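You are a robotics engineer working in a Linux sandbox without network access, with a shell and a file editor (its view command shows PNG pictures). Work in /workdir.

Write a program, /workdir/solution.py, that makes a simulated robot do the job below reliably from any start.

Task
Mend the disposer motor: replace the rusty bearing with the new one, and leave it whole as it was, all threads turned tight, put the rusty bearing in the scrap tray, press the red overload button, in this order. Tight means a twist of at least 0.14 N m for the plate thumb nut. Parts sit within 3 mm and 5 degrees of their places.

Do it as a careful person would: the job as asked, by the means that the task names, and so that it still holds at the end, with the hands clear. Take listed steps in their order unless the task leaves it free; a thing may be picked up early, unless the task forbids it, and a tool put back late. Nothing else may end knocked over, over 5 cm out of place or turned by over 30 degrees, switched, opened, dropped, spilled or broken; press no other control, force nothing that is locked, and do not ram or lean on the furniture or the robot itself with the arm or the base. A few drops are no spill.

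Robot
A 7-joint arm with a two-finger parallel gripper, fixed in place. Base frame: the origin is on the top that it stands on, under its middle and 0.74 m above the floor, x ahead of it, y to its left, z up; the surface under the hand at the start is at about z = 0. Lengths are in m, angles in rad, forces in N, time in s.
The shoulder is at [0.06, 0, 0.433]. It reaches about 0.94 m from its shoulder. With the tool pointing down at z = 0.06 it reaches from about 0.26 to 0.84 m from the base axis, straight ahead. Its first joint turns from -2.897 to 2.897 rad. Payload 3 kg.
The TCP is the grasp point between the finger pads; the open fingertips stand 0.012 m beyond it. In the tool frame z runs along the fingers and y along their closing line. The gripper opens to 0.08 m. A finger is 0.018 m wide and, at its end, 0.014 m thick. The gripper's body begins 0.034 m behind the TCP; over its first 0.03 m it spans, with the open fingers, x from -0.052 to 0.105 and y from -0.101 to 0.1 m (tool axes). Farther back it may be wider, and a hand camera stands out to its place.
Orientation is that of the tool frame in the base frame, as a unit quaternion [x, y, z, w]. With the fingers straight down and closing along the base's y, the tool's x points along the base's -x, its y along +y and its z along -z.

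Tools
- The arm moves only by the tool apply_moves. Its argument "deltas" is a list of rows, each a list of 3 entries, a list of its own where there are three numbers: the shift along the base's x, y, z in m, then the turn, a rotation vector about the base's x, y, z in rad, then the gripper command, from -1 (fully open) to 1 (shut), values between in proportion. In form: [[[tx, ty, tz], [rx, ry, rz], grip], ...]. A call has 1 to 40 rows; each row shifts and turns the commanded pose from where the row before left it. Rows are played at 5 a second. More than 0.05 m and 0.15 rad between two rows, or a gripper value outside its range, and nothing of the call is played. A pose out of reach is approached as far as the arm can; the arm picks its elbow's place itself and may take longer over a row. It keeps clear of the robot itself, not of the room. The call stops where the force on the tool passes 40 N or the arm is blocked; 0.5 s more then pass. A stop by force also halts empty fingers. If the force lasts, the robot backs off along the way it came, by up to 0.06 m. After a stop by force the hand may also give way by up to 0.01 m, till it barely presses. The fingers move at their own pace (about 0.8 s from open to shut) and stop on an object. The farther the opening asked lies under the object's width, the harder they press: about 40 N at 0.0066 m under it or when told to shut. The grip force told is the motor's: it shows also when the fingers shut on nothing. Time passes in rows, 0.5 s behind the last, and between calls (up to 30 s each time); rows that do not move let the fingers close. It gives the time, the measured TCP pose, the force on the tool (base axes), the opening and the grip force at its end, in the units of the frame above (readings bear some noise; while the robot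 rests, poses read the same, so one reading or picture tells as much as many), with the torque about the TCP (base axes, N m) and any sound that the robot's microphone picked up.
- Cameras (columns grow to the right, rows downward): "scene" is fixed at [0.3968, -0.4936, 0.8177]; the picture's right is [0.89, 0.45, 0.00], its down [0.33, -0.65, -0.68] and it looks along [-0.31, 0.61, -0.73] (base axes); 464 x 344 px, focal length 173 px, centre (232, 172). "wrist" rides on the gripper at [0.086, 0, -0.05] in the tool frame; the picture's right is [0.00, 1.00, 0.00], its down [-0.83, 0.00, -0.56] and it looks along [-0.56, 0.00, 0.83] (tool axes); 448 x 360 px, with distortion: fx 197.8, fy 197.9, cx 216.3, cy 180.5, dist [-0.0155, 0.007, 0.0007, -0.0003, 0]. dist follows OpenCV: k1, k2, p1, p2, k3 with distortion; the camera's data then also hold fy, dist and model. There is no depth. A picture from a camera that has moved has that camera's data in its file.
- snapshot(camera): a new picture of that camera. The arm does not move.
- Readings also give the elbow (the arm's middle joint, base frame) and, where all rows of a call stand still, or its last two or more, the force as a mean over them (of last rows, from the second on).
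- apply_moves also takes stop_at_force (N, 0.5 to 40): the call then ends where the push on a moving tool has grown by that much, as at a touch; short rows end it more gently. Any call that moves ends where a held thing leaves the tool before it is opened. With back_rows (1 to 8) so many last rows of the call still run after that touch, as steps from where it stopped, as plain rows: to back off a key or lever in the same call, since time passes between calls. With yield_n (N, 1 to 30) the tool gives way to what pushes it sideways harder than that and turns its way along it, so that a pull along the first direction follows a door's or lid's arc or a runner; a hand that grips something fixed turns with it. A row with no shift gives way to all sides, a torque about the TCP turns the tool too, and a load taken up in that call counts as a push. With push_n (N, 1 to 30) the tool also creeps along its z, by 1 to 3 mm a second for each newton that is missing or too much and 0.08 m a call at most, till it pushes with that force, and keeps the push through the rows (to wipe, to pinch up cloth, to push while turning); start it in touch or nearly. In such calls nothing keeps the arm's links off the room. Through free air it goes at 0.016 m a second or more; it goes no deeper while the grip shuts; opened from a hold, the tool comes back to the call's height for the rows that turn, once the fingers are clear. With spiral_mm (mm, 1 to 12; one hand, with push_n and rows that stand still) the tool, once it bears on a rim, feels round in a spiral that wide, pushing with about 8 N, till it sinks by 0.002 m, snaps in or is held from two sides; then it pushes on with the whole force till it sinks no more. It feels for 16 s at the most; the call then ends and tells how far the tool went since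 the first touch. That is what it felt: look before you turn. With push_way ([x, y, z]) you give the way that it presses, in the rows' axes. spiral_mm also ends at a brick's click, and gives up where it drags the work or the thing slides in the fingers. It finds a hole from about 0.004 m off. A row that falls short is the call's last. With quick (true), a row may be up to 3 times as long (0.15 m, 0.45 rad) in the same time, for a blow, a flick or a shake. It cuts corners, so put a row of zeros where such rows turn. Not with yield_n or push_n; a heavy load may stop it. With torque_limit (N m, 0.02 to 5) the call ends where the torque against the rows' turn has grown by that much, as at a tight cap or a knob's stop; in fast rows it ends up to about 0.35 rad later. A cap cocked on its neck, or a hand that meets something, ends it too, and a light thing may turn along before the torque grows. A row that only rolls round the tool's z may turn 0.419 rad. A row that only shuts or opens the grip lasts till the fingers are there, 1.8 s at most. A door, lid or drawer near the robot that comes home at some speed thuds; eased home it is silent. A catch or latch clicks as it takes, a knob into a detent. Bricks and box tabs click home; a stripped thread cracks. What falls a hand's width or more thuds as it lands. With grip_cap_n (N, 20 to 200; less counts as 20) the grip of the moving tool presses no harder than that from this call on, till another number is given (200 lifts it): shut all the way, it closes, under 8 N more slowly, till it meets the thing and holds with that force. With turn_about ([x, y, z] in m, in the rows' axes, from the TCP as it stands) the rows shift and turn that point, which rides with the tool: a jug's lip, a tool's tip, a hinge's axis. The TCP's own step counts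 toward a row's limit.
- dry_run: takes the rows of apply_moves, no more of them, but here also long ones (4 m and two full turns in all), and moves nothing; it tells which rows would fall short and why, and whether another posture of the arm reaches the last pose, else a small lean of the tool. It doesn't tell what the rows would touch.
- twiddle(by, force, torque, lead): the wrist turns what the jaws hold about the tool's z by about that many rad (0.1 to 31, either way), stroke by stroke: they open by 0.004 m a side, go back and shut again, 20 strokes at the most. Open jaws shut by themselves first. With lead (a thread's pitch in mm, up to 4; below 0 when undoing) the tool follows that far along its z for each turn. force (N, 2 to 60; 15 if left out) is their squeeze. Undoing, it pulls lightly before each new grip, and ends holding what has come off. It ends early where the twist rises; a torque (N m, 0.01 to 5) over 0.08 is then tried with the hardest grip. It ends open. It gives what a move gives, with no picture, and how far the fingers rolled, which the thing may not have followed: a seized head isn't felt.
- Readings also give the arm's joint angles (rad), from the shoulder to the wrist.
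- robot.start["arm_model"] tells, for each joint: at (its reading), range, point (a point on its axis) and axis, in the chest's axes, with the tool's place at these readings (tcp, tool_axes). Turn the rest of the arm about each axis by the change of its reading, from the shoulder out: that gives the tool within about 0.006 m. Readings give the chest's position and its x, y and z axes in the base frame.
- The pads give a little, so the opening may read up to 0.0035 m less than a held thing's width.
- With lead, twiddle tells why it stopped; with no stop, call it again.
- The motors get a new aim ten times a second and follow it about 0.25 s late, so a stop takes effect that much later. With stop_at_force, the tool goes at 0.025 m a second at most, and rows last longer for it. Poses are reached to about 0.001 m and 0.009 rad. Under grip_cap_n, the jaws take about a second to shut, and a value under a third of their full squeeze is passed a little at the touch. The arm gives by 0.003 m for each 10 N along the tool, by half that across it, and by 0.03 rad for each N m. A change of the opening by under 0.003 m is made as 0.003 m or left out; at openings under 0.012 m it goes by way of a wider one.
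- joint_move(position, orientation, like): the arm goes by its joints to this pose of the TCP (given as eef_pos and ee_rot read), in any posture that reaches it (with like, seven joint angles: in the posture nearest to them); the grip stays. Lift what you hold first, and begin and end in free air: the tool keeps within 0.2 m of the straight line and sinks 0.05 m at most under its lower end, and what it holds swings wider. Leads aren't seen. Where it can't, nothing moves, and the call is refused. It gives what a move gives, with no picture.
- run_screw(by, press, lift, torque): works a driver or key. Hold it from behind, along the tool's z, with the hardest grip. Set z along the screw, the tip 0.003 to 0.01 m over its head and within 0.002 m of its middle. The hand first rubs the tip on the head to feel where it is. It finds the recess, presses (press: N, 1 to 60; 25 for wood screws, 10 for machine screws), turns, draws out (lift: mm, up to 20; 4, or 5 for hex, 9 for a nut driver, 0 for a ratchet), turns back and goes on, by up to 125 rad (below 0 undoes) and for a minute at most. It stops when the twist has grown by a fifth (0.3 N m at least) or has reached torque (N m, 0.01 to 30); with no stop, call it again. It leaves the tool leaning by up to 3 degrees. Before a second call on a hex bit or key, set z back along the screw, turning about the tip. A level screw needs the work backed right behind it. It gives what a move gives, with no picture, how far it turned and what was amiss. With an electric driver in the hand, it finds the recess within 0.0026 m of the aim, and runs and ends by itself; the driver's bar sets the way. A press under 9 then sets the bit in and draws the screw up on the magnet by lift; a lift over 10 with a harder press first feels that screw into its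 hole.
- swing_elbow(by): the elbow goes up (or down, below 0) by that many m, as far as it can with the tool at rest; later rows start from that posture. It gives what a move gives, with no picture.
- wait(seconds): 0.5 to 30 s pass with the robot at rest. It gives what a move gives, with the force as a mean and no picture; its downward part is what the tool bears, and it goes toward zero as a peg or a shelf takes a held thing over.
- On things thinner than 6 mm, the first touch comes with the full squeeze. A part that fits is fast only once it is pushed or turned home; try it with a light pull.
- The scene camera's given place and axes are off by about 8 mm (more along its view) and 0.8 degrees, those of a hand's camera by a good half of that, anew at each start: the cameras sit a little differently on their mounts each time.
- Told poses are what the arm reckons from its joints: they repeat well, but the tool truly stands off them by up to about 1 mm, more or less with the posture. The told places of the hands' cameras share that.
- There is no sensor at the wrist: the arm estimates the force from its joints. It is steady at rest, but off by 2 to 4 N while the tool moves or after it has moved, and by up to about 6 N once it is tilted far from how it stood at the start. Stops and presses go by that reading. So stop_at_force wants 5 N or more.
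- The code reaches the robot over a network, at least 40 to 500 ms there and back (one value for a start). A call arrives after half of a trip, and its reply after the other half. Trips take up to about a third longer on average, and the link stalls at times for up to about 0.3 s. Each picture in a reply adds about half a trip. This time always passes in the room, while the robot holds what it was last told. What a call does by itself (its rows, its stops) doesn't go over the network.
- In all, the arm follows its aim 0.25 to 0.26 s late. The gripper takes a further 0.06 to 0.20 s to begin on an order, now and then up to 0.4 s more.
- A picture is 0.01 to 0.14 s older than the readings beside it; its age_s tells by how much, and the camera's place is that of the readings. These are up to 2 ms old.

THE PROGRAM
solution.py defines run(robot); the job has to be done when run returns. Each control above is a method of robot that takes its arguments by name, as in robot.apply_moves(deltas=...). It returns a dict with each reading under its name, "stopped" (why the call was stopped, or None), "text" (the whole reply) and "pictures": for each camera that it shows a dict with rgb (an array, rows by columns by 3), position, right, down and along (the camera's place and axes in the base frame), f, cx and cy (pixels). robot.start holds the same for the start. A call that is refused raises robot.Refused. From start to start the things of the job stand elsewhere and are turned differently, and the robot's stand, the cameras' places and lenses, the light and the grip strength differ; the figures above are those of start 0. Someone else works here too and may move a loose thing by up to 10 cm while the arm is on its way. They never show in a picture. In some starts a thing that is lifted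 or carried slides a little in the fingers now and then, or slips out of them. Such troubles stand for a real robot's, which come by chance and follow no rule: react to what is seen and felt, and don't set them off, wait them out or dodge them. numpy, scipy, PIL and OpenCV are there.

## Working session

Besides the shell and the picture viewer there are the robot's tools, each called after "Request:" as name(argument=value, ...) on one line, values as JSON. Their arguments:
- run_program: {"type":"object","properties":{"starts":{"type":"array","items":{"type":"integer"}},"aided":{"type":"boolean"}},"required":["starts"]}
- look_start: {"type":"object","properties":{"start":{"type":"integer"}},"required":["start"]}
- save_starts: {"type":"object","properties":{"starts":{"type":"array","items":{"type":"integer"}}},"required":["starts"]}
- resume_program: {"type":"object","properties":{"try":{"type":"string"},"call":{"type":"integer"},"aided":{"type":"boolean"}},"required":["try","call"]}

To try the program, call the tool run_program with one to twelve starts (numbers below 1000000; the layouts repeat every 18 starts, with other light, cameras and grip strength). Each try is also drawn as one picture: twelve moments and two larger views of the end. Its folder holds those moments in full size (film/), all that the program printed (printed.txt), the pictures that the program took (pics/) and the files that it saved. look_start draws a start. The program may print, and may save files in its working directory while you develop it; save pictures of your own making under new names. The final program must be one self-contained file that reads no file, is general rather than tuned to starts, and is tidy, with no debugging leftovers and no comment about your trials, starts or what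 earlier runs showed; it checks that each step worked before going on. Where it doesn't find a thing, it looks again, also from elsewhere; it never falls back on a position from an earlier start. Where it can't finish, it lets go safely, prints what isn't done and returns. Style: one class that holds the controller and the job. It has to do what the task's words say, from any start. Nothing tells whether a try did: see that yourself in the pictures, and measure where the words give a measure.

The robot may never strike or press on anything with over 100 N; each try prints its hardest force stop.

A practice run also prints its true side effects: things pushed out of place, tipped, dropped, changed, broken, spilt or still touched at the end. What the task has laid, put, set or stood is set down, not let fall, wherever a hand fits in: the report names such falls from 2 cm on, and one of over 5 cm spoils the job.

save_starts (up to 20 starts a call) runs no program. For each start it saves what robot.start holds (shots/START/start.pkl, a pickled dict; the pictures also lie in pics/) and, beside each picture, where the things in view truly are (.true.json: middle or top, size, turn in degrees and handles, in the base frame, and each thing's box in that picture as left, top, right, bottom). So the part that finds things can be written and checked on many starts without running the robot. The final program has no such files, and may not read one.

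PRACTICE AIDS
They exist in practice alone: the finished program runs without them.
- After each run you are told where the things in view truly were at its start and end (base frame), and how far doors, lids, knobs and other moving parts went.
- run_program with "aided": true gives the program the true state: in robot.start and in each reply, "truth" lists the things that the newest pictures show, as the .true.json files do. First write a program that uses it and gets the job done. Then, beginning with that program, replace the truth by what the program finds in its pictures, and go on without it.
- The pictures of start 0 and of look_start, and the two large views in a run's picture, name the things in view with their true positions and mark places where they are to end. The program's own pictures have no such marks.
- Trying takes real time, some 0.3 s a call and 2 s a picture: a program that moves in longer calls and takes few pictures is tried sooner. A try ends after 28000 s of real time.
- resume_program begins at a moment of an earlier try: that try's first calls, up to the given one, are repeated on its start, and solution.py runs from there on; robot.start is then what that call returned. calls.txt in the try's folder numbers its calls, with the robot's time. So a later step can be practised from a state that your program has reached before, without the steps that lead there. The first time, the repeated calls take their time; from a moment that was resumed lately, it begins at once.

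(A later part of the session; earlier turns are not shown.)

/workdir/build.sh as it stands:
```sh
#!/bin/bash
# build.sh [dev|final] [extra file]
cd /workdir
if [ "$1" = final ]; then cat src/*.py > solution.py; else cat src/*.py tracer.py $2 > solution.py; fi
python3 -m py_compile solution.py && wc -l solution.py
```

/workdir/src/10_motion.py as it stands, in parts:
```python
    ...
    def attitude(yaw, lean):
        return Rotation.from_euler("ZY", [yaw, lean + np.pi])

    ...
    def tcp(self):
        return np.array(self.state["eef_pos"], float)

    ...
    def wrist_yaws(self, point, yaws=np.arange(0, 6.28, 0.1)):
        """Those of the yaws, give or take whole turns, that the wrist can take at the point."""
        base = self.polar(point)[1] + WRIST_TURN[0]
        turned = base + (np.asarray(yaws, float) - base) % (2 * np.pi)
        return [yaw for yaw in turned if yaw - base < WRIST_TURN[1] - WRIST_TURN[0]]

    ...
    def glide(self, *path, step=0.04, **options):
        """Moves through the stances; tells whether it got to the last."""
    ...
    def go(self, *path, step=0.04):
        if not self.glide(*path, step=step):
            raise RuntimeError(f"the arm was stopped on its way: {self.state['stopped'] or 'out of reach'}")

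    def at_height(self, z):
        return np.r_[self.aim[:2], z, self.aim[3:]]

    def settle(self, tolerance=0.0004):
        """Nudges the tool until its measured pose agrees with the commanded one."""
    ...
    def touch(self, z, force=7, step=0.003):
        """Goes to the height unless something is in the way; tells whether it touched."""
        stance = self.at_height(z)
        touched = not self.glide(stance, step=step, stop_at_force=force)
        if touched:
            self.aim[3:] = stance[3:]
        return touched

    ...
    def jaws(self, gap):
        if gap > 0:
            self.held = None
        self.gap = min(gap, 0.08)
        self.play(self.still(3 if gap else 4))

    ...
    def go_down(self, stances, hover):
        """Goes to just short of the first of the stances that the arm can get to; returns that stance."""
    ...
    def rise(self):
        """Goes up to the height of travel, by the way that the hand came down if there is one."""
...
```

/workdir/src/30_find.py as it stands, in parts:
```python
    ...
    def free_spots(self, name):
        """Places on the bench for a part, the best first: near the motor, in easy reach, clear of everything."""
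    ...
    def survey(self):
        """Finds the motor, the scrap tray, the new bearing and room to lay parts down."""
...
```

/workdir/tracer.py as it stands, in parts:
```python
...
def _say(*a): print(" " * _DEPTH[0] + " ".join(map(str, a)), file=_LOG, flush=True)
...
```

Request:
run_program(starts=[1,3,4,6,7,10,12,15], aided=true)

```text
start 1: the program ran to its end; ended at 347 s after 173 calls; force stops 0; side effects: none; picture: runs/021_start1/film.png
truly, at the start (base frame, m): jammed disposer motor middle [0.46, 0.064, 0.083], turned -6.0 degrees; new bearing middle [0.256, 0.088, 0.01], turned 1.0 degrees; motor end plate middle [0.46, 0.064, 0.16], turned -6.0 degrees; plate thumb nut middle [0.391, 0.071, 0.16], turned -6.0 degrees; plate thumb nut middle [0.528, 0.057, 0.16], turned -6.0 degrees; jam scrap top [0.665, 0.113, 0.004], turned -21.0 degrees; red overload button middle [0.484, 0.009, 0.153], slid to -0.0 (shut 0.0, open 0.004)
truly, at the end (base frame, m): jammed disposer motor middle [0.459, 0.064, 0.083], turned -6.0 degrees; new bearing middle [0.256, 0.088, 0.01], turned 1.0 degrees; motor end plate middle [0.459, 0.064, 0.16], turned -6.0 degrees; plate thumb nut middle [0.391, 0.071, 0.166], turned 154.0 degrees; jam scrap top [0.665, 0.113, 0.004], turned -21.0 degrees; red overload button middle [0.484, 0.009, 0.153], slid to -0.0 (shut 0.0, open 0.004); spare bearing tray middle [0.256, 0.088, 0.006], turned 1.0 degrees; scrap tray middle [0.665, 0.113, 0.011], turned -21.0 degrees; blue work t-shirt middle [0.402, 0.377, 0.04], its own corners (two of the hem, then the upper outer ends) [[0.392, 0.26, 0.002], [0.383, 0.388, 0.002], [0.506, 0.276, 0.002], [0.331, 0.304, 0.001]], the middle of its top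 edge [0.426, 0.51, 0.005], 13% lying open
truly, parts that move: red overload button slides from 0 (shut) to 4 (open) mm: -0 at the start, -0 to -0 on the way, -0 at the end
near stud the hand finds no way down to the place;

start 3: the program ran to its end; ended at 267 s after 144 calls; force stops 0; side effects: none; picture: runs/021_start3/film.png
truly, at the start (base frame, m): jammed disposer motor middle [0.48, 0.222, 0.083], turned -4.0 degrees; new bearing middle [0.219, 0.144, 0.01], turned 2.0 degrees; motor end plate middle [0.48, 0.222, 0.16], turned -4.0 degrees; plate thumb nut middle [0.411, 0.226, 0.16], turned -4.0 degrees; plate thumb nut middle [0.549, 0.217, 0.16], turned -4.0 degrees; jam scrap top [0.713, 0.228, 0.004], turned -20.0 degrees; red overload button middle [0.507, 0.168, 0.153], slid to -0.0 (shut 0.0, open 0.004)
truly, at the end (base frame, m): jammed disposer motor middle [0.48, 0.222, 0.083], turned -4.0 degrees; new bearing middle [0.219, 0.144, 0.01], turned 2.0 degrees; motor end plate middle [0.48, 0.222, 0.16], turned -4.0 degrees; plate thumb nut middle [0.411, 0.227, 0.166], turned 1.0 degrees; plate thumb nut middle [0.549, 0.217, 0.16], turned -4.0 degrees; jam scrap top [0.713, 0.228, 0.004], turned -20.0 degrees; red overload button middle [0.507, 0.168, 0.153], slid to -0.0 (shut 0.0, open 0.004); spare bearing tray middle [0.219, 0.144, 0.006], turned 2.0 degrees; scrap tray middle [0.713, 0.228, 0.011], turned -20.0 degrees; blue work t-shirt middle [0.352, 0.477, 0.04], its own corners (two of the hem, then the upper outer ends) [[0.342, 0.36, 0.002], [0.333, 0.488, 0.002], [0.456, 0.376, 0.002], [0.281, 0.404, 0.001]], the middle of its top edge [0.376, 0.611, 0.005], 13% lying open; disposer motor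 leaflet middle [0.735, 0.458, 0.133], turned -6.0 degrees
truly, parts that move: red overload button slides from 0 (shut) to 4 (open) mm: -0 at the start, -0 to -0 on the way, -0 at the end
near stud the hand finds no way down to the place;

start 4: the program ran to its end; ended at 584 s after 344 calls; force stops 0; side effects: jam worn was dropped, not set down; rusty bearing was let fall 20 cm into its place; picture: runs/021_start4/film.png
truly, at the start (base frame, m): jammed disposer motor middle [0.183, 0.42, 0.083], turned 59.0 degrees; new bearing middle [-0.057, 0.262, 0.01], turned 17.0 degrees; motor end plate middle [0.183, 0.42, 0.16], turned 59.0 degrees; plate thumb nut middle [0.148, 0.361, 0.16], turned 59.0 degrees; plate thumb nut middle [0.219, 0.479, 0.16], turned 59.0 degrees; jam scrap top [0.348, 0.56, 0.004], turned 64.0 degrees; blue work t-shirt middle [-0.159, 0.515, 0.04], its own corners (two of the hem, then the upper outer ends) [[-0.084, 0.425, 0.002], [-0.18, 0.51, 0.002], [-0.015, 0.518, 0.002], [-0.158, 0.414, 0.001]], the middle of its top edge [-0.237, 0.626, 0.005], 13% lying open; grinding chamber leaflet middle [-0.081, 0.738, 0.813], turned 45.0 degrees
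truly, at the end (base frame, m): jammed disposer motor middle [0.183, 0.42, 0.083], turned 59.0 degrees; new bearing middle [0.183, 0.42, 0.132], turned -116.0 degrees; bronze collar middle [0.275, 0.442, 0.024], turned 32.0 degrees; motor end plate middle [0.367, 0.384, 0.01], turned 103.0 degrees; plate thumb nut middle [0.216, 0.326, 0.024], turned 91.0 degrees; plate thumb nut middle [0.334, 0.267, 0.006], turned -91.0 degrees; rusty bearing middle [0.334, 0.415, 0.01], turned 80.0 degrees; jam scrap top [0.348, 0.56, 0.004], turned 64.0 degrees; red overload button middle [0.243, 0.419, 0.153], slid to -0.0 (shut 0.0, open 0.004); scrap tray middle [0.348, 0.56, 0.011], turned 64.0 degrees; spare bearing tray middle [-0.057, 0.262, 0.006], turned 17.0 degrees; disposer motor leaflet middle [0.101, 0.788, 0.133], turned 54.0 degrees; blue work t-shirt middle [-0.159, 0.515, 0.04], its own corners (two of the hem, then the upper outer ends) [[-0.084, 0.425, 0.002], [-0.18, 0.51, 0.002], [-0.015, 0.518, 0.002], [-0.158, 0.414, 0.001]], the middle of its top edge [-0.237, 0.626, 0.005], 13% lying open
truly, parts that move: red overload button slides from 0 (shut) to 4 (open) mm: -0 at the start, -0 to -0 on the way, -0 at the end
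near stud None; rec None; far stud None; rec None; plate None; rec None; collar None; rec None; bearing None; rec None; new bearing None; collar the hand finds no way down to the place;

start 6: the program ran to its end; ended at 281 s after 155 calls; force stops 0; side effects: none; picture: runs/021_start6/film.png
truly, at the start (base frame, m): jammed disposer motor middle [0.174, 0.466, 0.083], turned -14.0 degrees; new bearing middle [0.044, 0.246, 0.01], turned 24.0 degrees; motor end plate middle [0.174, 0.466, 0.16], turned -14.0 degrees; plate thumb nut middle [0.107, 0.482, 0.16], turned -14.0 degrees; plate thumb nut middle [0.242, 0.45, 0.16], turned -14.0 degrees; jam scrap top [0.364, 0.692, 0.004], turned 55.0 degrees; grinding chamber leaflet middle [-0.01, 0.809, 0.813], turned 45.0 degrees
truly, at the end (base frame, m): jammed disposer motor middle [0.174, 0.466, 0.083], turned -13.0 degrees; new bearing middle [0.044, 0.246, 0.01], turned 24.0 degrees; motor end plate middle [0.174, 0.466, 0.16], turned -13.0 degrees; plate thumb nut middle [0.107, 0.482, 0.166], turned 3.0 degrees; plate thumb nut middle [0.242, 0.45, 0.16], turned -13.0 degrees; jam scrap top [0.364, 0.692, 0.004], turned 55.0 degrees; red overload button middle [0.191, 0.408, 0.153], slid to -0.0 (shut 0.0, open 0.004); blue work t-shirt middle [-0.089, 0.586, 0.04], its own corners (two of the hem, then the upper outer ends) [[-0.013, 0.496, 0.002], [-0.11, 0.58, 0.002], [0.056, 0.588, 0.002], [-0.087, 0.484, 0.001]], the middle of its top edge [-0.166, 0.697, 0.005], 13% lying open; spare bearing tray middle [0.044, 0.246, 0.006], turned 24.0 degrees; scrap tray middle [0.364, 0.692, 0.011], turned 55.0 degrees; disposer motor leaflet middle [0.166, 0.85, 0.133], turned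 53.0 degrees
truly, parts that move: red overload button slides from 0 (shut) to 4 (open) mm: -0 at the start, -0 to -0 on the way, -0 at the end
near stud the hand finds no way down to the place;

start 7: the program ran to its end; ended at 696 s after 322 calls; force stops 0; side effects: none; picture: runs/021_start7/film.png
truly, at the start (base frame, m): jammed disposer motor middle [0.505, 0.115, 0.083], turned -5.0 degrees; new bearing middle [0.284, 0.132, 0.01], turned -34.0 degrees; motor end plate middle [0.505, 0.115, 0.16], turned -5.0 degrees; plate thumb nut middle [0.436, 0.12, 0.16], turned -5.0 degrees; plate thumb nut middle [0.574, 0.109, 0.16], turned -5.0 degrees; jam scrap top [0.779, 0.049, 0.004], turned 31.0 degrees; red overload button middle [0.531, 0.06, 0.153], slid to -0.0 (shut 0.0, open 0.004)
truly, at the end (base frame, m): jammed disposer motor middle [0.505, 0.114, 0.083], turned -5.0 degrees; new bearing middle [0.284, 0.132, 0.01], turned -34.0 degrees; bronze collar middle [0.505, 0.114, 0.143], turned 0.0 degrees; motor end plate middle [0.548, -0.129, 0.01], turned 24.0 degrees; plate thumb nut middle [0.62, 0.007, 0.006], turned 39.0 degrees; plate thumb nut middle [0.416, -0.086, 0.006], turned 64.0 degrees; rusty bearing middle [0.505, 0.114, 0.132], turned -5.0 degrees; jam scrap top [0.779, 0.049, 0.004], turned 31.0 degrees; red overload button middle [0.531, 0.06, 0.153], slid to -0.0 (shut 0.0, open 0.004); scrap tray middle [0.779, 0.049, 0.011], turned 31.0 degrees; spare bearing tray middle [0.284, 0.132, 0.006], turned -34.0 degrees; disposer motor leaflet middle [0.753, 0.352, 0.133], turned -4.0 degrees; blue work t-shirt middle [0.402, 0.377, 0.04], its own corners (two of the hem, then the upper outer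 ends) [[0.392, 0.26, 0.002], [0.383, 0.388, 0.002], [0.506, 0.276, 0.002], [0.331, 0.304, 0.001]], the middle of its top edge [0.426, 0.51, 0.005], 13% lying open
truly, parts that move: red overload button slides from 0 (shut) to 4 (open) mm: -0 at the start, -0 to -0 on the way, -0 at the end
near stud None; rec None; far stud None; rec None; plate None; rec None; collar the hand finds no way down to the place;

start 10: the program ran to its end; ended at 516 s after 251 calls; force stops 0; side effects: none; picture: runs/021_start10/film.png
truly, at the start (base frame, m): jammed disposer motor middle [0.399, 0.15, 0.083], turned -6.0 degrees; new bearing middle [0.204, 0.156, 0.01], turned -4.0 degrees; motor end plate middle [0.399, 0.15, 0.16], turned -6.0 degrees; plate thumb nut middle [0.33, 0.157, 0.16], turned -6.0 degrees; plate thumb nut middle [0.467, 0.143, 0.16], turned -6.0 degrees; jam scrap top [0.629, 0.212, 0.004], turned -47.0 degrees; red overload button middle [0.423, 0.095, 0.153], slid to -0.0 (shut 0.0, open 0.004)
truly, at the end (base frame, m): jammed disposer motor middle [0.399, 0.15, 0.083], turned -6.0 degrees; new bearing middle [0.204, 0.156, 0.01], turned -4.0 degrees; motor end plate middle [0.399, 0.15, 0.16], turned -6.0 degrees; plate thumb nut middle [0.43, 0.018, 0.006], turned -46.0 degrees; plate thumb nut middle [0.477, -0.05, 0.006], turned -118.0 degrees; jam scrap top [0.629, 0.212, 0.004], turned -47.0 degrees; red overload button middle [0.423, 0.095, 0.153], slid to -0.0 (shut 0.0, open 0.004); scrap tray middle [0.629, 0.212, 0.011], turned -47.0 degrees; spare bearing tray middle [0.204, 0.156, 0.006], turned -4.0 degrees; blue work t-shirt middle [0.352, 0.427, 0.04], its own corners (two of the hem, then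 the upper outer ends) [[0.342, 0.31, 0.002], [0.333, 0.438, 0.002], [0.456, 0.326, 0.002], [0.281, 0.354, 0.001]], the middle of its top edge [0.376, 0.56, 0.005], 13% lying open; disposer motor leaflet middle [0.718, 0.423, 0.133], turned 2.0 degrees
truly, parts that move: red overload button slides from 0 (shut) to 4 (open) mm: -0 at the start, -0 to -0 on the way, -0 at the end
near stud None; rec None; far stud None; rec None; plate the hand finds no way down to the place;

start 12: the program ran to its end; ended at 291 s after 142 calls; force stops 0; side effects: none; picture: runs/021_start12/film.png
truly, at the start (base frame, m): jammed disposer motor middle [0.493, 0.15, 0.083], turned -37.0 degrees; new bearing middle [0.204, 0.082, 0.01], turned -17.0 degrees; motor end plate middle [0.493, 0.15, 0.16], turned -37.0 degrees; plate thumb nut middle [0.438, 0.191, 0.16], turned -37.0 degrees; plate thumb nut middle [0.548, 0.108, 0.16], turned -37.0 degrees; jam scrap top [0.77, 0.13, 0.004], turned 36.0 degrees; red overload button middle [0.486, 0.09, 0.153], slid to -0.0 (shut 0.0, open 0.004)
truly, at the end (base frame, m): jammed disposer motor middle [0.493, 0.15, 0.083], turned -37.0 degrees; new bearing middle [0.204, 0.082, 0.01], turned -17.0 degrees; motor end plate middle [0.493, 0.15, 0.16], turned -37.0 degrees; plate thumb nut middle [0.437, 0.191, 0.166], turned 18.0 degrees; plate thumb nut middle [0.548, 0.108, 0.16], turned -37.0 degrees; jam scrap top [0.77, 0.13, 0.004], turned 36.0 degrees; red overload button middle [0.486, 0.09, 0.153], slid to -0.0 (shut 0.0, open 0.004); blue work t-shirt middle [0.352, 0.427, 0.04], its own corners (two of the hem, then the upper outer ends) [[0.342, 0.31, 0.002], [0.333, 0.438, 0.002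], [0.456, 0.326, 0.002], [0.281, 0.354, 0.001]], the middle of its top edge [0.376, 0.56, 0.005], 13% lying open; spare bearing tray middle [0.204, 0.082, 0.006], turned -17.0 degrees; scrap tray middle [0.77, 0.13, 0.011], turned 36.0 degrees; disposer motor leaflet middle [0.726, 0.427, 0.133], turned 6.0 degrees
truly, parts that move: red overload button slides from 0 (shut) to 4 (open) mm: -0 at the start, -0 to -0 on the way, -0 at the end
near stud the hand finds no way down to the place;

start 15: the program ran to its end; ended at 245 s after 142 calls; force stops 0; side effects: none; picture: runs/021_start15/film.png
truly, at the start (base frame, m): jammed disposer motor middle [0.563, 0.109, 0.083], turned 44.0 degrees; new bearing middle [0.299, 0.119, 0.01], turned 27.0 degrees; motor end plate middle [0.563, 0.109, 0.16], turned 44.0 degrees; plate thumb nut middle [0.514, 0.061, 0.16], turned 44.0 degrees; plate thumb nut middle [0.613, 0.157, 0.16], turned 44.0 degrees; jam scrap top [0.793, 0.153, 0.004], turned 19.0 degrees; blue work t-shirt middle [0.402, 0.427, 0.04], its own corners (two of the hem, then the upper outer ends) [[0.392, 0.31, 0.002], [0.383, 0.438, 0.002], [0.506, 0.326, 0.002], [0.331, 0.354, 0.001]], the middle of its top edge [0.426, 0.56, 0.005], 13% lying open
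truly, at the end (base frame, m): jammed disposer motor middle [0.563, 0.109, 0.083], turned 44.0 degrees; new bearing middle [0.299, 0.119, 0.01], turned 27.0 degrees; motor end plate middle [0.563, 0.109, 0.16], turned 44.0 degrees; plate thumb nut middle [0.514, 0.061, 0.166], turned 68.0 degrees; plate thumb nut middle [0.613, 0.157, 0.16], turned 44.0 degrees; jam scrap top [0.793, 0.153, 0.004], turned 19.0 degrees; red overload button middle [0.621, 0.092, 0.153], slid to -0.0 (shut 0.0, open 0.004); spare bearing tray middle [0.299, 0.119, 0.006], turned 27.0 degrees; scrap tray middle [0.793, 0.153, 0.011], turned 19.0 degrees
truly, parts that move: red overload button slides from 0 (shut) to 4 (open) mm: -0 at the start, -0 to -0 on the way, -0 at the end
near stud the hand finds no way down to the place;
```

```bash
cd /workdir; for s in 1 3 6 12 15 7 10; do echo "== $s"; grep -n -A400 "R drop" runs/021_start$s/log.txt | grep -E "R drop|< locate|> rescue|!! " | head -5 | cut -c1-200; done; echo; grep -E "R drop|< locate|> rescue|!! |R step|> lay_flat" runs/021_start4/log.txt | cut -c1-150 | head -40
```

```text
== 1
144: R drop nut 0.069
146- !! take_off RuntimeError('the nut slipped out of the fingers')
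156- < locate (0.8546,[0.3905 0.0703 0.1671],[0.0291 0.0433 0.9986])
158-> rescue {name:nut,pose:[0.3905 0.0703 0.1611 0.0000 0.0000 0.0000],lost:True,misses:()} [0.3905 0.0703 0.1671] [0.0291 0.0433 0.9986]
159- !! go_down RuntimeError('the hand finds no way down to the place')
== 3
114: R drop nut 0.069
116- !! take_off RuntimeError('the nut slipped out of the fingers')
127- < locate (0.8058,[0.4116 0.2259 0.1669],[-0.0530 0.0857 0.9949])
129-> rescue {name:nut,pose:[0.4116 0.2259 0.1609 0.0000 0.0000 0.0000],lost:True,misses:()} [0.4116 0.2259 0.1669] [-0.0530 0.0857 0.9949]
130- !! go_down RuntimeError('the hand finds no way down to the place')
== 6
122: R drop nut 0.069
124- !! take_off RuntimeError('the nut slipped out of the fingers')
135- < locate (0.7921,[0.1093 0.4817 0.1667],[-0.1179 -0.0284 0.9926])
137-> rescue {name:nut,pose:[0.1093 0.4817 0.1607 0.0000 0.0000 0.0000],lost:True,misses:()} [0.1093 0.4817 0.1667] [-0.1179 -0.0284 0.9926]
138- !! go_down RuntimeError('the hand finds no way down to the place')
== 12
112: R drop nut 0.069
114- !! take_off RuntimeError('the nut slipped out of the fingers')
125- < locate (0.817,[0.4371 0.1912 0.1671],[0.0311 0.0292 0.9991])
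127-> rescue {name:nut,pose:[0.4371 0.1912 0.1611 0.0000 0.0000 0.0000],lost:True,misses:()} [0.4371 0.1912 0.1671] [0.0311 0.0292 0.9991]
128- !! go_down RuntimeError('the hand finds no way down to the place')
== 15
113: R drop nut 0.069
115- !! take_off RuntimeError('the nut slipped out of the fingers')
125- < locate (0.8029,[0.5136 0.0604 0.1664],[0.1114 -0.0339 0.9932])
127-> rescue {name:nut,pose:[0.5136 0.0604 0.1604 0.0000 0.0000 0.0000],lost:True,misses:()} [0.5136 0.0604 0.1664] [0.1114 -0.0339 0.9932]
128- !! go_down RuntimeError('the hand finds no way down to the place')
== 7
114:  R drop nut 0.14
116-  !! go_down RuntimeError('the nut slipped out of the fingers')
117-  !! set_down RuntimeError('the nut slipped out of the fingers')
118- !! take_off RuntimeError('the nut slipped out of the fingers')
128- < locate (0.8608,[0.6202 0.0085 0.0074],[-0.0280 -0.0987 0.9947])
== 10
108:  R drop nut 0.135
110-  !! go_down RuntimeError('the nut slipped out of the fingers')
111-  !! set_down RuntimeError('the nut slipped out of the fingers')
112- !! take_off RuntimeError('the nut slipped out of the fingers')
122- < locate (0.8213,[0.4300 0.0180 0.0066],[0.0094 0.0113 0.9999])

  R drop nut 0.099
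  !! go_down RuntimeError('the nut slipped out of the fingers')
  !! set_down RuntimeError('the nut slipped out of the fingers')
 !! take_off RuntimeError('the nut slipped out of the fingers')
 < locate (0.6417,[0.2157 0.3240 0.0258],[0.0216 0.1938 0.9808])
R step near stud None
R step rec None
R step far stud None
R step rec None
  R drop plate 0.188
  !! go_down RuntimeError('the plate slipped out of the fingers')
  !! set_down RuntimeError('the plate slipped out of the fingers')
 !! take_off RuntimeError('the plate slipped out of the fingers')
 < locate (0.5535,[0.3661 0.3828 0.0102],[0.0167 -0.0252 0.9995])
R step plate None
R step rec None
  R drop collar 0.094
  !! go_down RuntimeError('the collar slipped out of the fingers')
  !! set_down RuntimeError('the collar slipped out of the fingers')
 !! take_off RuntimeError('the collar slipped out of the fingers')
 < locate (0.5741,[0.2745 0.4407 0.0262],[-0.0001 0.0184 0.9998])
R step collar None
R step rec None
  R drop rusty bearing 0.113
  !! go_down RuntimeError('the rusty bearing slipped out of the fingers')
  !! set_down RuntimeError('the rusty bearing slipped out of the fingers')
 !! take_off RuntimeError('the rusty bearing slipped out of the fingers')
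 < locate (0.6623,[0.3330 0.4134 0.0044],[0.0187 -0.0085 0.9998])
R step bearing None
R step rec None
  R drop new bearing 0.076
  !! go_down RuntimeError('the new bearing slipped out of the fingers')
  !! set_down RuntimeError('the new bearing slipped out of the fingers')
 !! put_on RuntimeError('the new bearing slipped out of the fingers')
 < locate (0.662,[0.1688 0.2717 0.0050],[0.0436 0.0143 0.9989])
R step new bearing None
  !! go_down RuntimeError('the hand finds no way down to the place')
  !! pick RuntimeError('the hand finds no way down to the place')
 !! put_on RuntimeError('the hand finds no way down to the place')
  !! go_down RuntimeError('the hand finds no way down to the place')
```

```bash
cd /workdir; cat > e8.py <<'E'
def experiment(M):
    M.survey()
    spot=M.free_spots('plate')[0]
    out=(spot-M.motor[:2]); out/=np.linalg.norm(out); a=np.arctan2(out[1],out[0])
    M.jaws(.035)
    for lean in (-.3,-.45,-.55,-.65,-.75,.55,.75,.9,1.0,1.1,1.2):
        try:
            y=M.wrist_yaws(spot,[a+np.pi*(lean<0)])
            if not y: _say('R',lean,'no yaw'); continue
            st=np.r_[M.motor[:2]+.19*out,.075,y[0],lean]
            M.go_down([st],.01); M.settle()
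            M.touch(0.0,6); z=M.tcp[2]
            M.go(M.at_height(max(z+.008,.04))); M.settle()
            z2=M.tcp[2]
            M.glide(np.r_[M.motor[:2]+.085*out,M.aim[2:]],step=.003,stop_at_force=6)
            r=np.linalg.norm(M.tcp[:2]-M.motor[:2])-.081
            P=M.attitude(0,lean).apply(M.hand)
            print(f'lean {lean}: floor {z:.4f} model {-P[:,2].min():.4f} tip {.012*np.cos(lean)+.009*abs(np.sin(lean)):.4f}; wall {r:.4f} at z {z2:.3f} model {(P[P[:,2]+z2<.154][:,0]*-np.sign(lean)).max():.4f}')
            M.aim[3:]=st[3:]; M.go(np.r_[st[:2],M.aim[2:]]); M.rise()
        except RuntimeError as e:
            print(lean,e); M.rise()
E
./build.sh dev e8.py
```

```text
1572 solution.py
```

Request:
run_program(starts=[7,4], aided=true)

```text
start 7: the program ran to its end; ended at 336 s after 150 calls; force stops 0; side effects: none; picture: runs/022_start7/film.png
truly, at the start (base frame, m): jammed disposer motor middle [0.505, 0.115, 0.083], turned -5.0 degrees; new bearing middle [0.284, 0.132, 0.01], turned -34.0 degrees; motor end plate middle [0.505, 0.115, 0.16], turned -5.0 degrees; plate thumb nut middle [0.436, 0.12, 0.16], turned -5.0 degrees; plate thumb nut middle [0.574, 0.109, 0.16], turned -5.0 degrees; jam scrap top [0.779, 0.049, 0.004], turned 31.0 degrees; red overload button middle [0.531, 0.06, 0.153], slid to -0.0 (shut 0.0, open 0.004)
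truly, at the end (base frame, m): jammed disposer motor middle [0.505, 0.115, 0.083], turned -5.0 degrees; new bearing middle [0.284, 0.132, 0.01], turned -34.0 degrees; motor end plate middle [0.505, 0.115, 0.16], turned -5.0 degrees; plate thumb nut middle [0.436, 0.12, 0.16], turned -5.0 degrees; plate thumb nut middle [0.574, 0.109, 0.16], turned -5.0 degrees; jam scrap top [0.779, 0.049, 0.004], turned 31.0 degrees; red overload button middle [0.531, 0.06, 0.153], slid to -0.0 (shut 0.0, open 0.004); scrap tray middle [0.779, 0.049, 0.011], turned 31.0 degrees; spare bearing tray middle [0.284, 0.132, 0.006], turned -34.0 degrees
truly, parts that move: red overload button slides from 0 (shut) to 4 (open) mm: -0 at the start, -0 to -0 on the way, -0 at the end
lean -0.3: floor 0.0148 model -0.0129 tip 0.0141; wall 0.0353 at z 0.040 model 0.0364
lean -0.45: floor 0.0156 model 0.0043 tip 0.0147; wall 0.0266 at z 0.040 model 0.0272
lean -0.55: floor 0.0158 model 0.0157 tip 0.0149; wall 0.0203 at z 0.040 model 0.0208
lean -0.65: floor 0.0185 model 0.0269 tip 0.0150; wall 0.0136 at z 0.040 model 0.0142
lean -0.75: floor 0.0294 model 0.0379 tip 0.0149; wall 0.0117 at z 0.041 model 0.0074
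lean 0.55: floor 0.0155 model -0.0112 tip 0.0149; wall 0.0558 at z 0.040 model 0.0655
lean 0.75: floor 0.0155 model 0.0025 tip 0.0149; wall 0.0356 at z 0.040 model 0.0455
lean 0.9: floor 0.0151 model 0.0128 tip 0.0145; wall 0.0199 at z 0.040 model 0.0292
lean 1.0: floor 0.0195 model 0.0194 tip 0.0141; wall 0.0117 at z 0.040 model 0.0180
lean 1.1: floor 0.0266 model 0.0259 tip 0.0135; wall 0.0114 at z 0.040 model 0.0005
lean 1.2: floor 0.0327 model 0.0322 tip 0.0127; wall 0.0115 at z 0.041 model -0.0097

start 4: the program ran to its end; ended at 291 s after 151 calls; force stops 0; side effects: none; picture: runs/022_start4/film.png
truly, at the start (base frame, m): jammed disposer motor middle [0.183, 0.42, 0.083], turned 59.0 degrees; new bearing middle [-0.057, 0.262, 0.01], turned 17.0 degrees; motor end plate middle [0.183, 0.42, 0.16], turned 59.0 degrees; plate thumb nut middle [0.148, 0.361, 0.16], turned 59.0 degrees; plate thumb nut middle [0.219, 0.479, 0.16], turned 59.0 degrees; jam scrap top [0.348, 0.56, 0.004], turned 64.0 degrees; blue work t-shirt middle [-0.159, 0.515, 0.04], its own corners (two of the hem, then the upper outer ends) [[-0.084, 0.425, 0.002], [-0.18, 0.51, 0.002], [-0.015, 0.518, 0.002], [-0.158, 0.414, 0.001]], the middle of its top edge [-0.237, 0.626, 0.005], 13% lying open; grinding chamber leaflet middle [-0.081, 0.738, 0.813], turned 45.0 degrees
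truly, at the end (base frame, m): jammed disposer motor middle [0.183, 0.42, 0.083], turned 59.0 degrees; new bearing middle [-0.057, 0.262, 0.01], turned 17.0 degrees; motor end plate middle [0.183, 0.42, 0.16], turned 59.0 degrees; plate thumb nut middle [0.148, 0.361, 0.16], turned 59.0 degrees; plate thumb nut middle [0.219, 0.479, 0.16], turned 59.0 degrees; jam scrap top [0.348, 0.56, 0.004], turned 64.0 degrees; red overload button middle [0.243, 0.419, 0.153], slid to -0.0 (shut 0.0, open 0.004); scrap tray middle [0.348, 0.56, 0.011], turned 64.0 degrees
truly, parts that move: red overload button slides from 0 (shut) to 4 (open) mm: -0 at the start, -0 to -0 on the way, -0 at the end
lean -0.3: floor 0.0144 model -0.0129 tip 0.0141; wall 0.0366 at z 0.040 model 0.0364
lean -0.45: floor 0.0150 model 0.0043 tip 0.0147; wall 0.0270 at z 0.040 model 0.0272
lean -0.55: floor 0.0153 model 0.0157 tip 0.0149; wall 0.0211 at z 0.040 model 0.0208
lean -0.65: floor 0.0183 model 0.0269 tip 0.0150; wall 0.0141 at z 0.040 model 0.0142
lean -0.75: floor 0.0291 model 0.0379 tip 0.0149; wall 0.0115 at z 0.041 model 0.0074
lean 0.55: floor 0.0154 model -0.0112 tip 0.0149; wall 0.0566 at z 0.040 model 0.0655
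lean 0.75: floor 0.0154 model 0.0025 tip 0.0149; wall 0.0359 at z 0.040 model 0.0455
lean 0.9: floor 0.0149 model 0.0128 tip 0.0145; wall 0.0210 at z 0.040 model 0.0292
lean 1.0: floor 0.0190 model 0.0194 tip 0.0141; wall 0.0121 at z 0.040 model 0.0180
lean 1.1: floor 0.0266 model 0.0259 tip 0.0135; wall 0.0122 at z 0.040 model 0.0005
lean 1.2: floor 0.0327 model 0.0322 tip 0.0127; wall 0.0117 at z 0.041 model -0.0097
```

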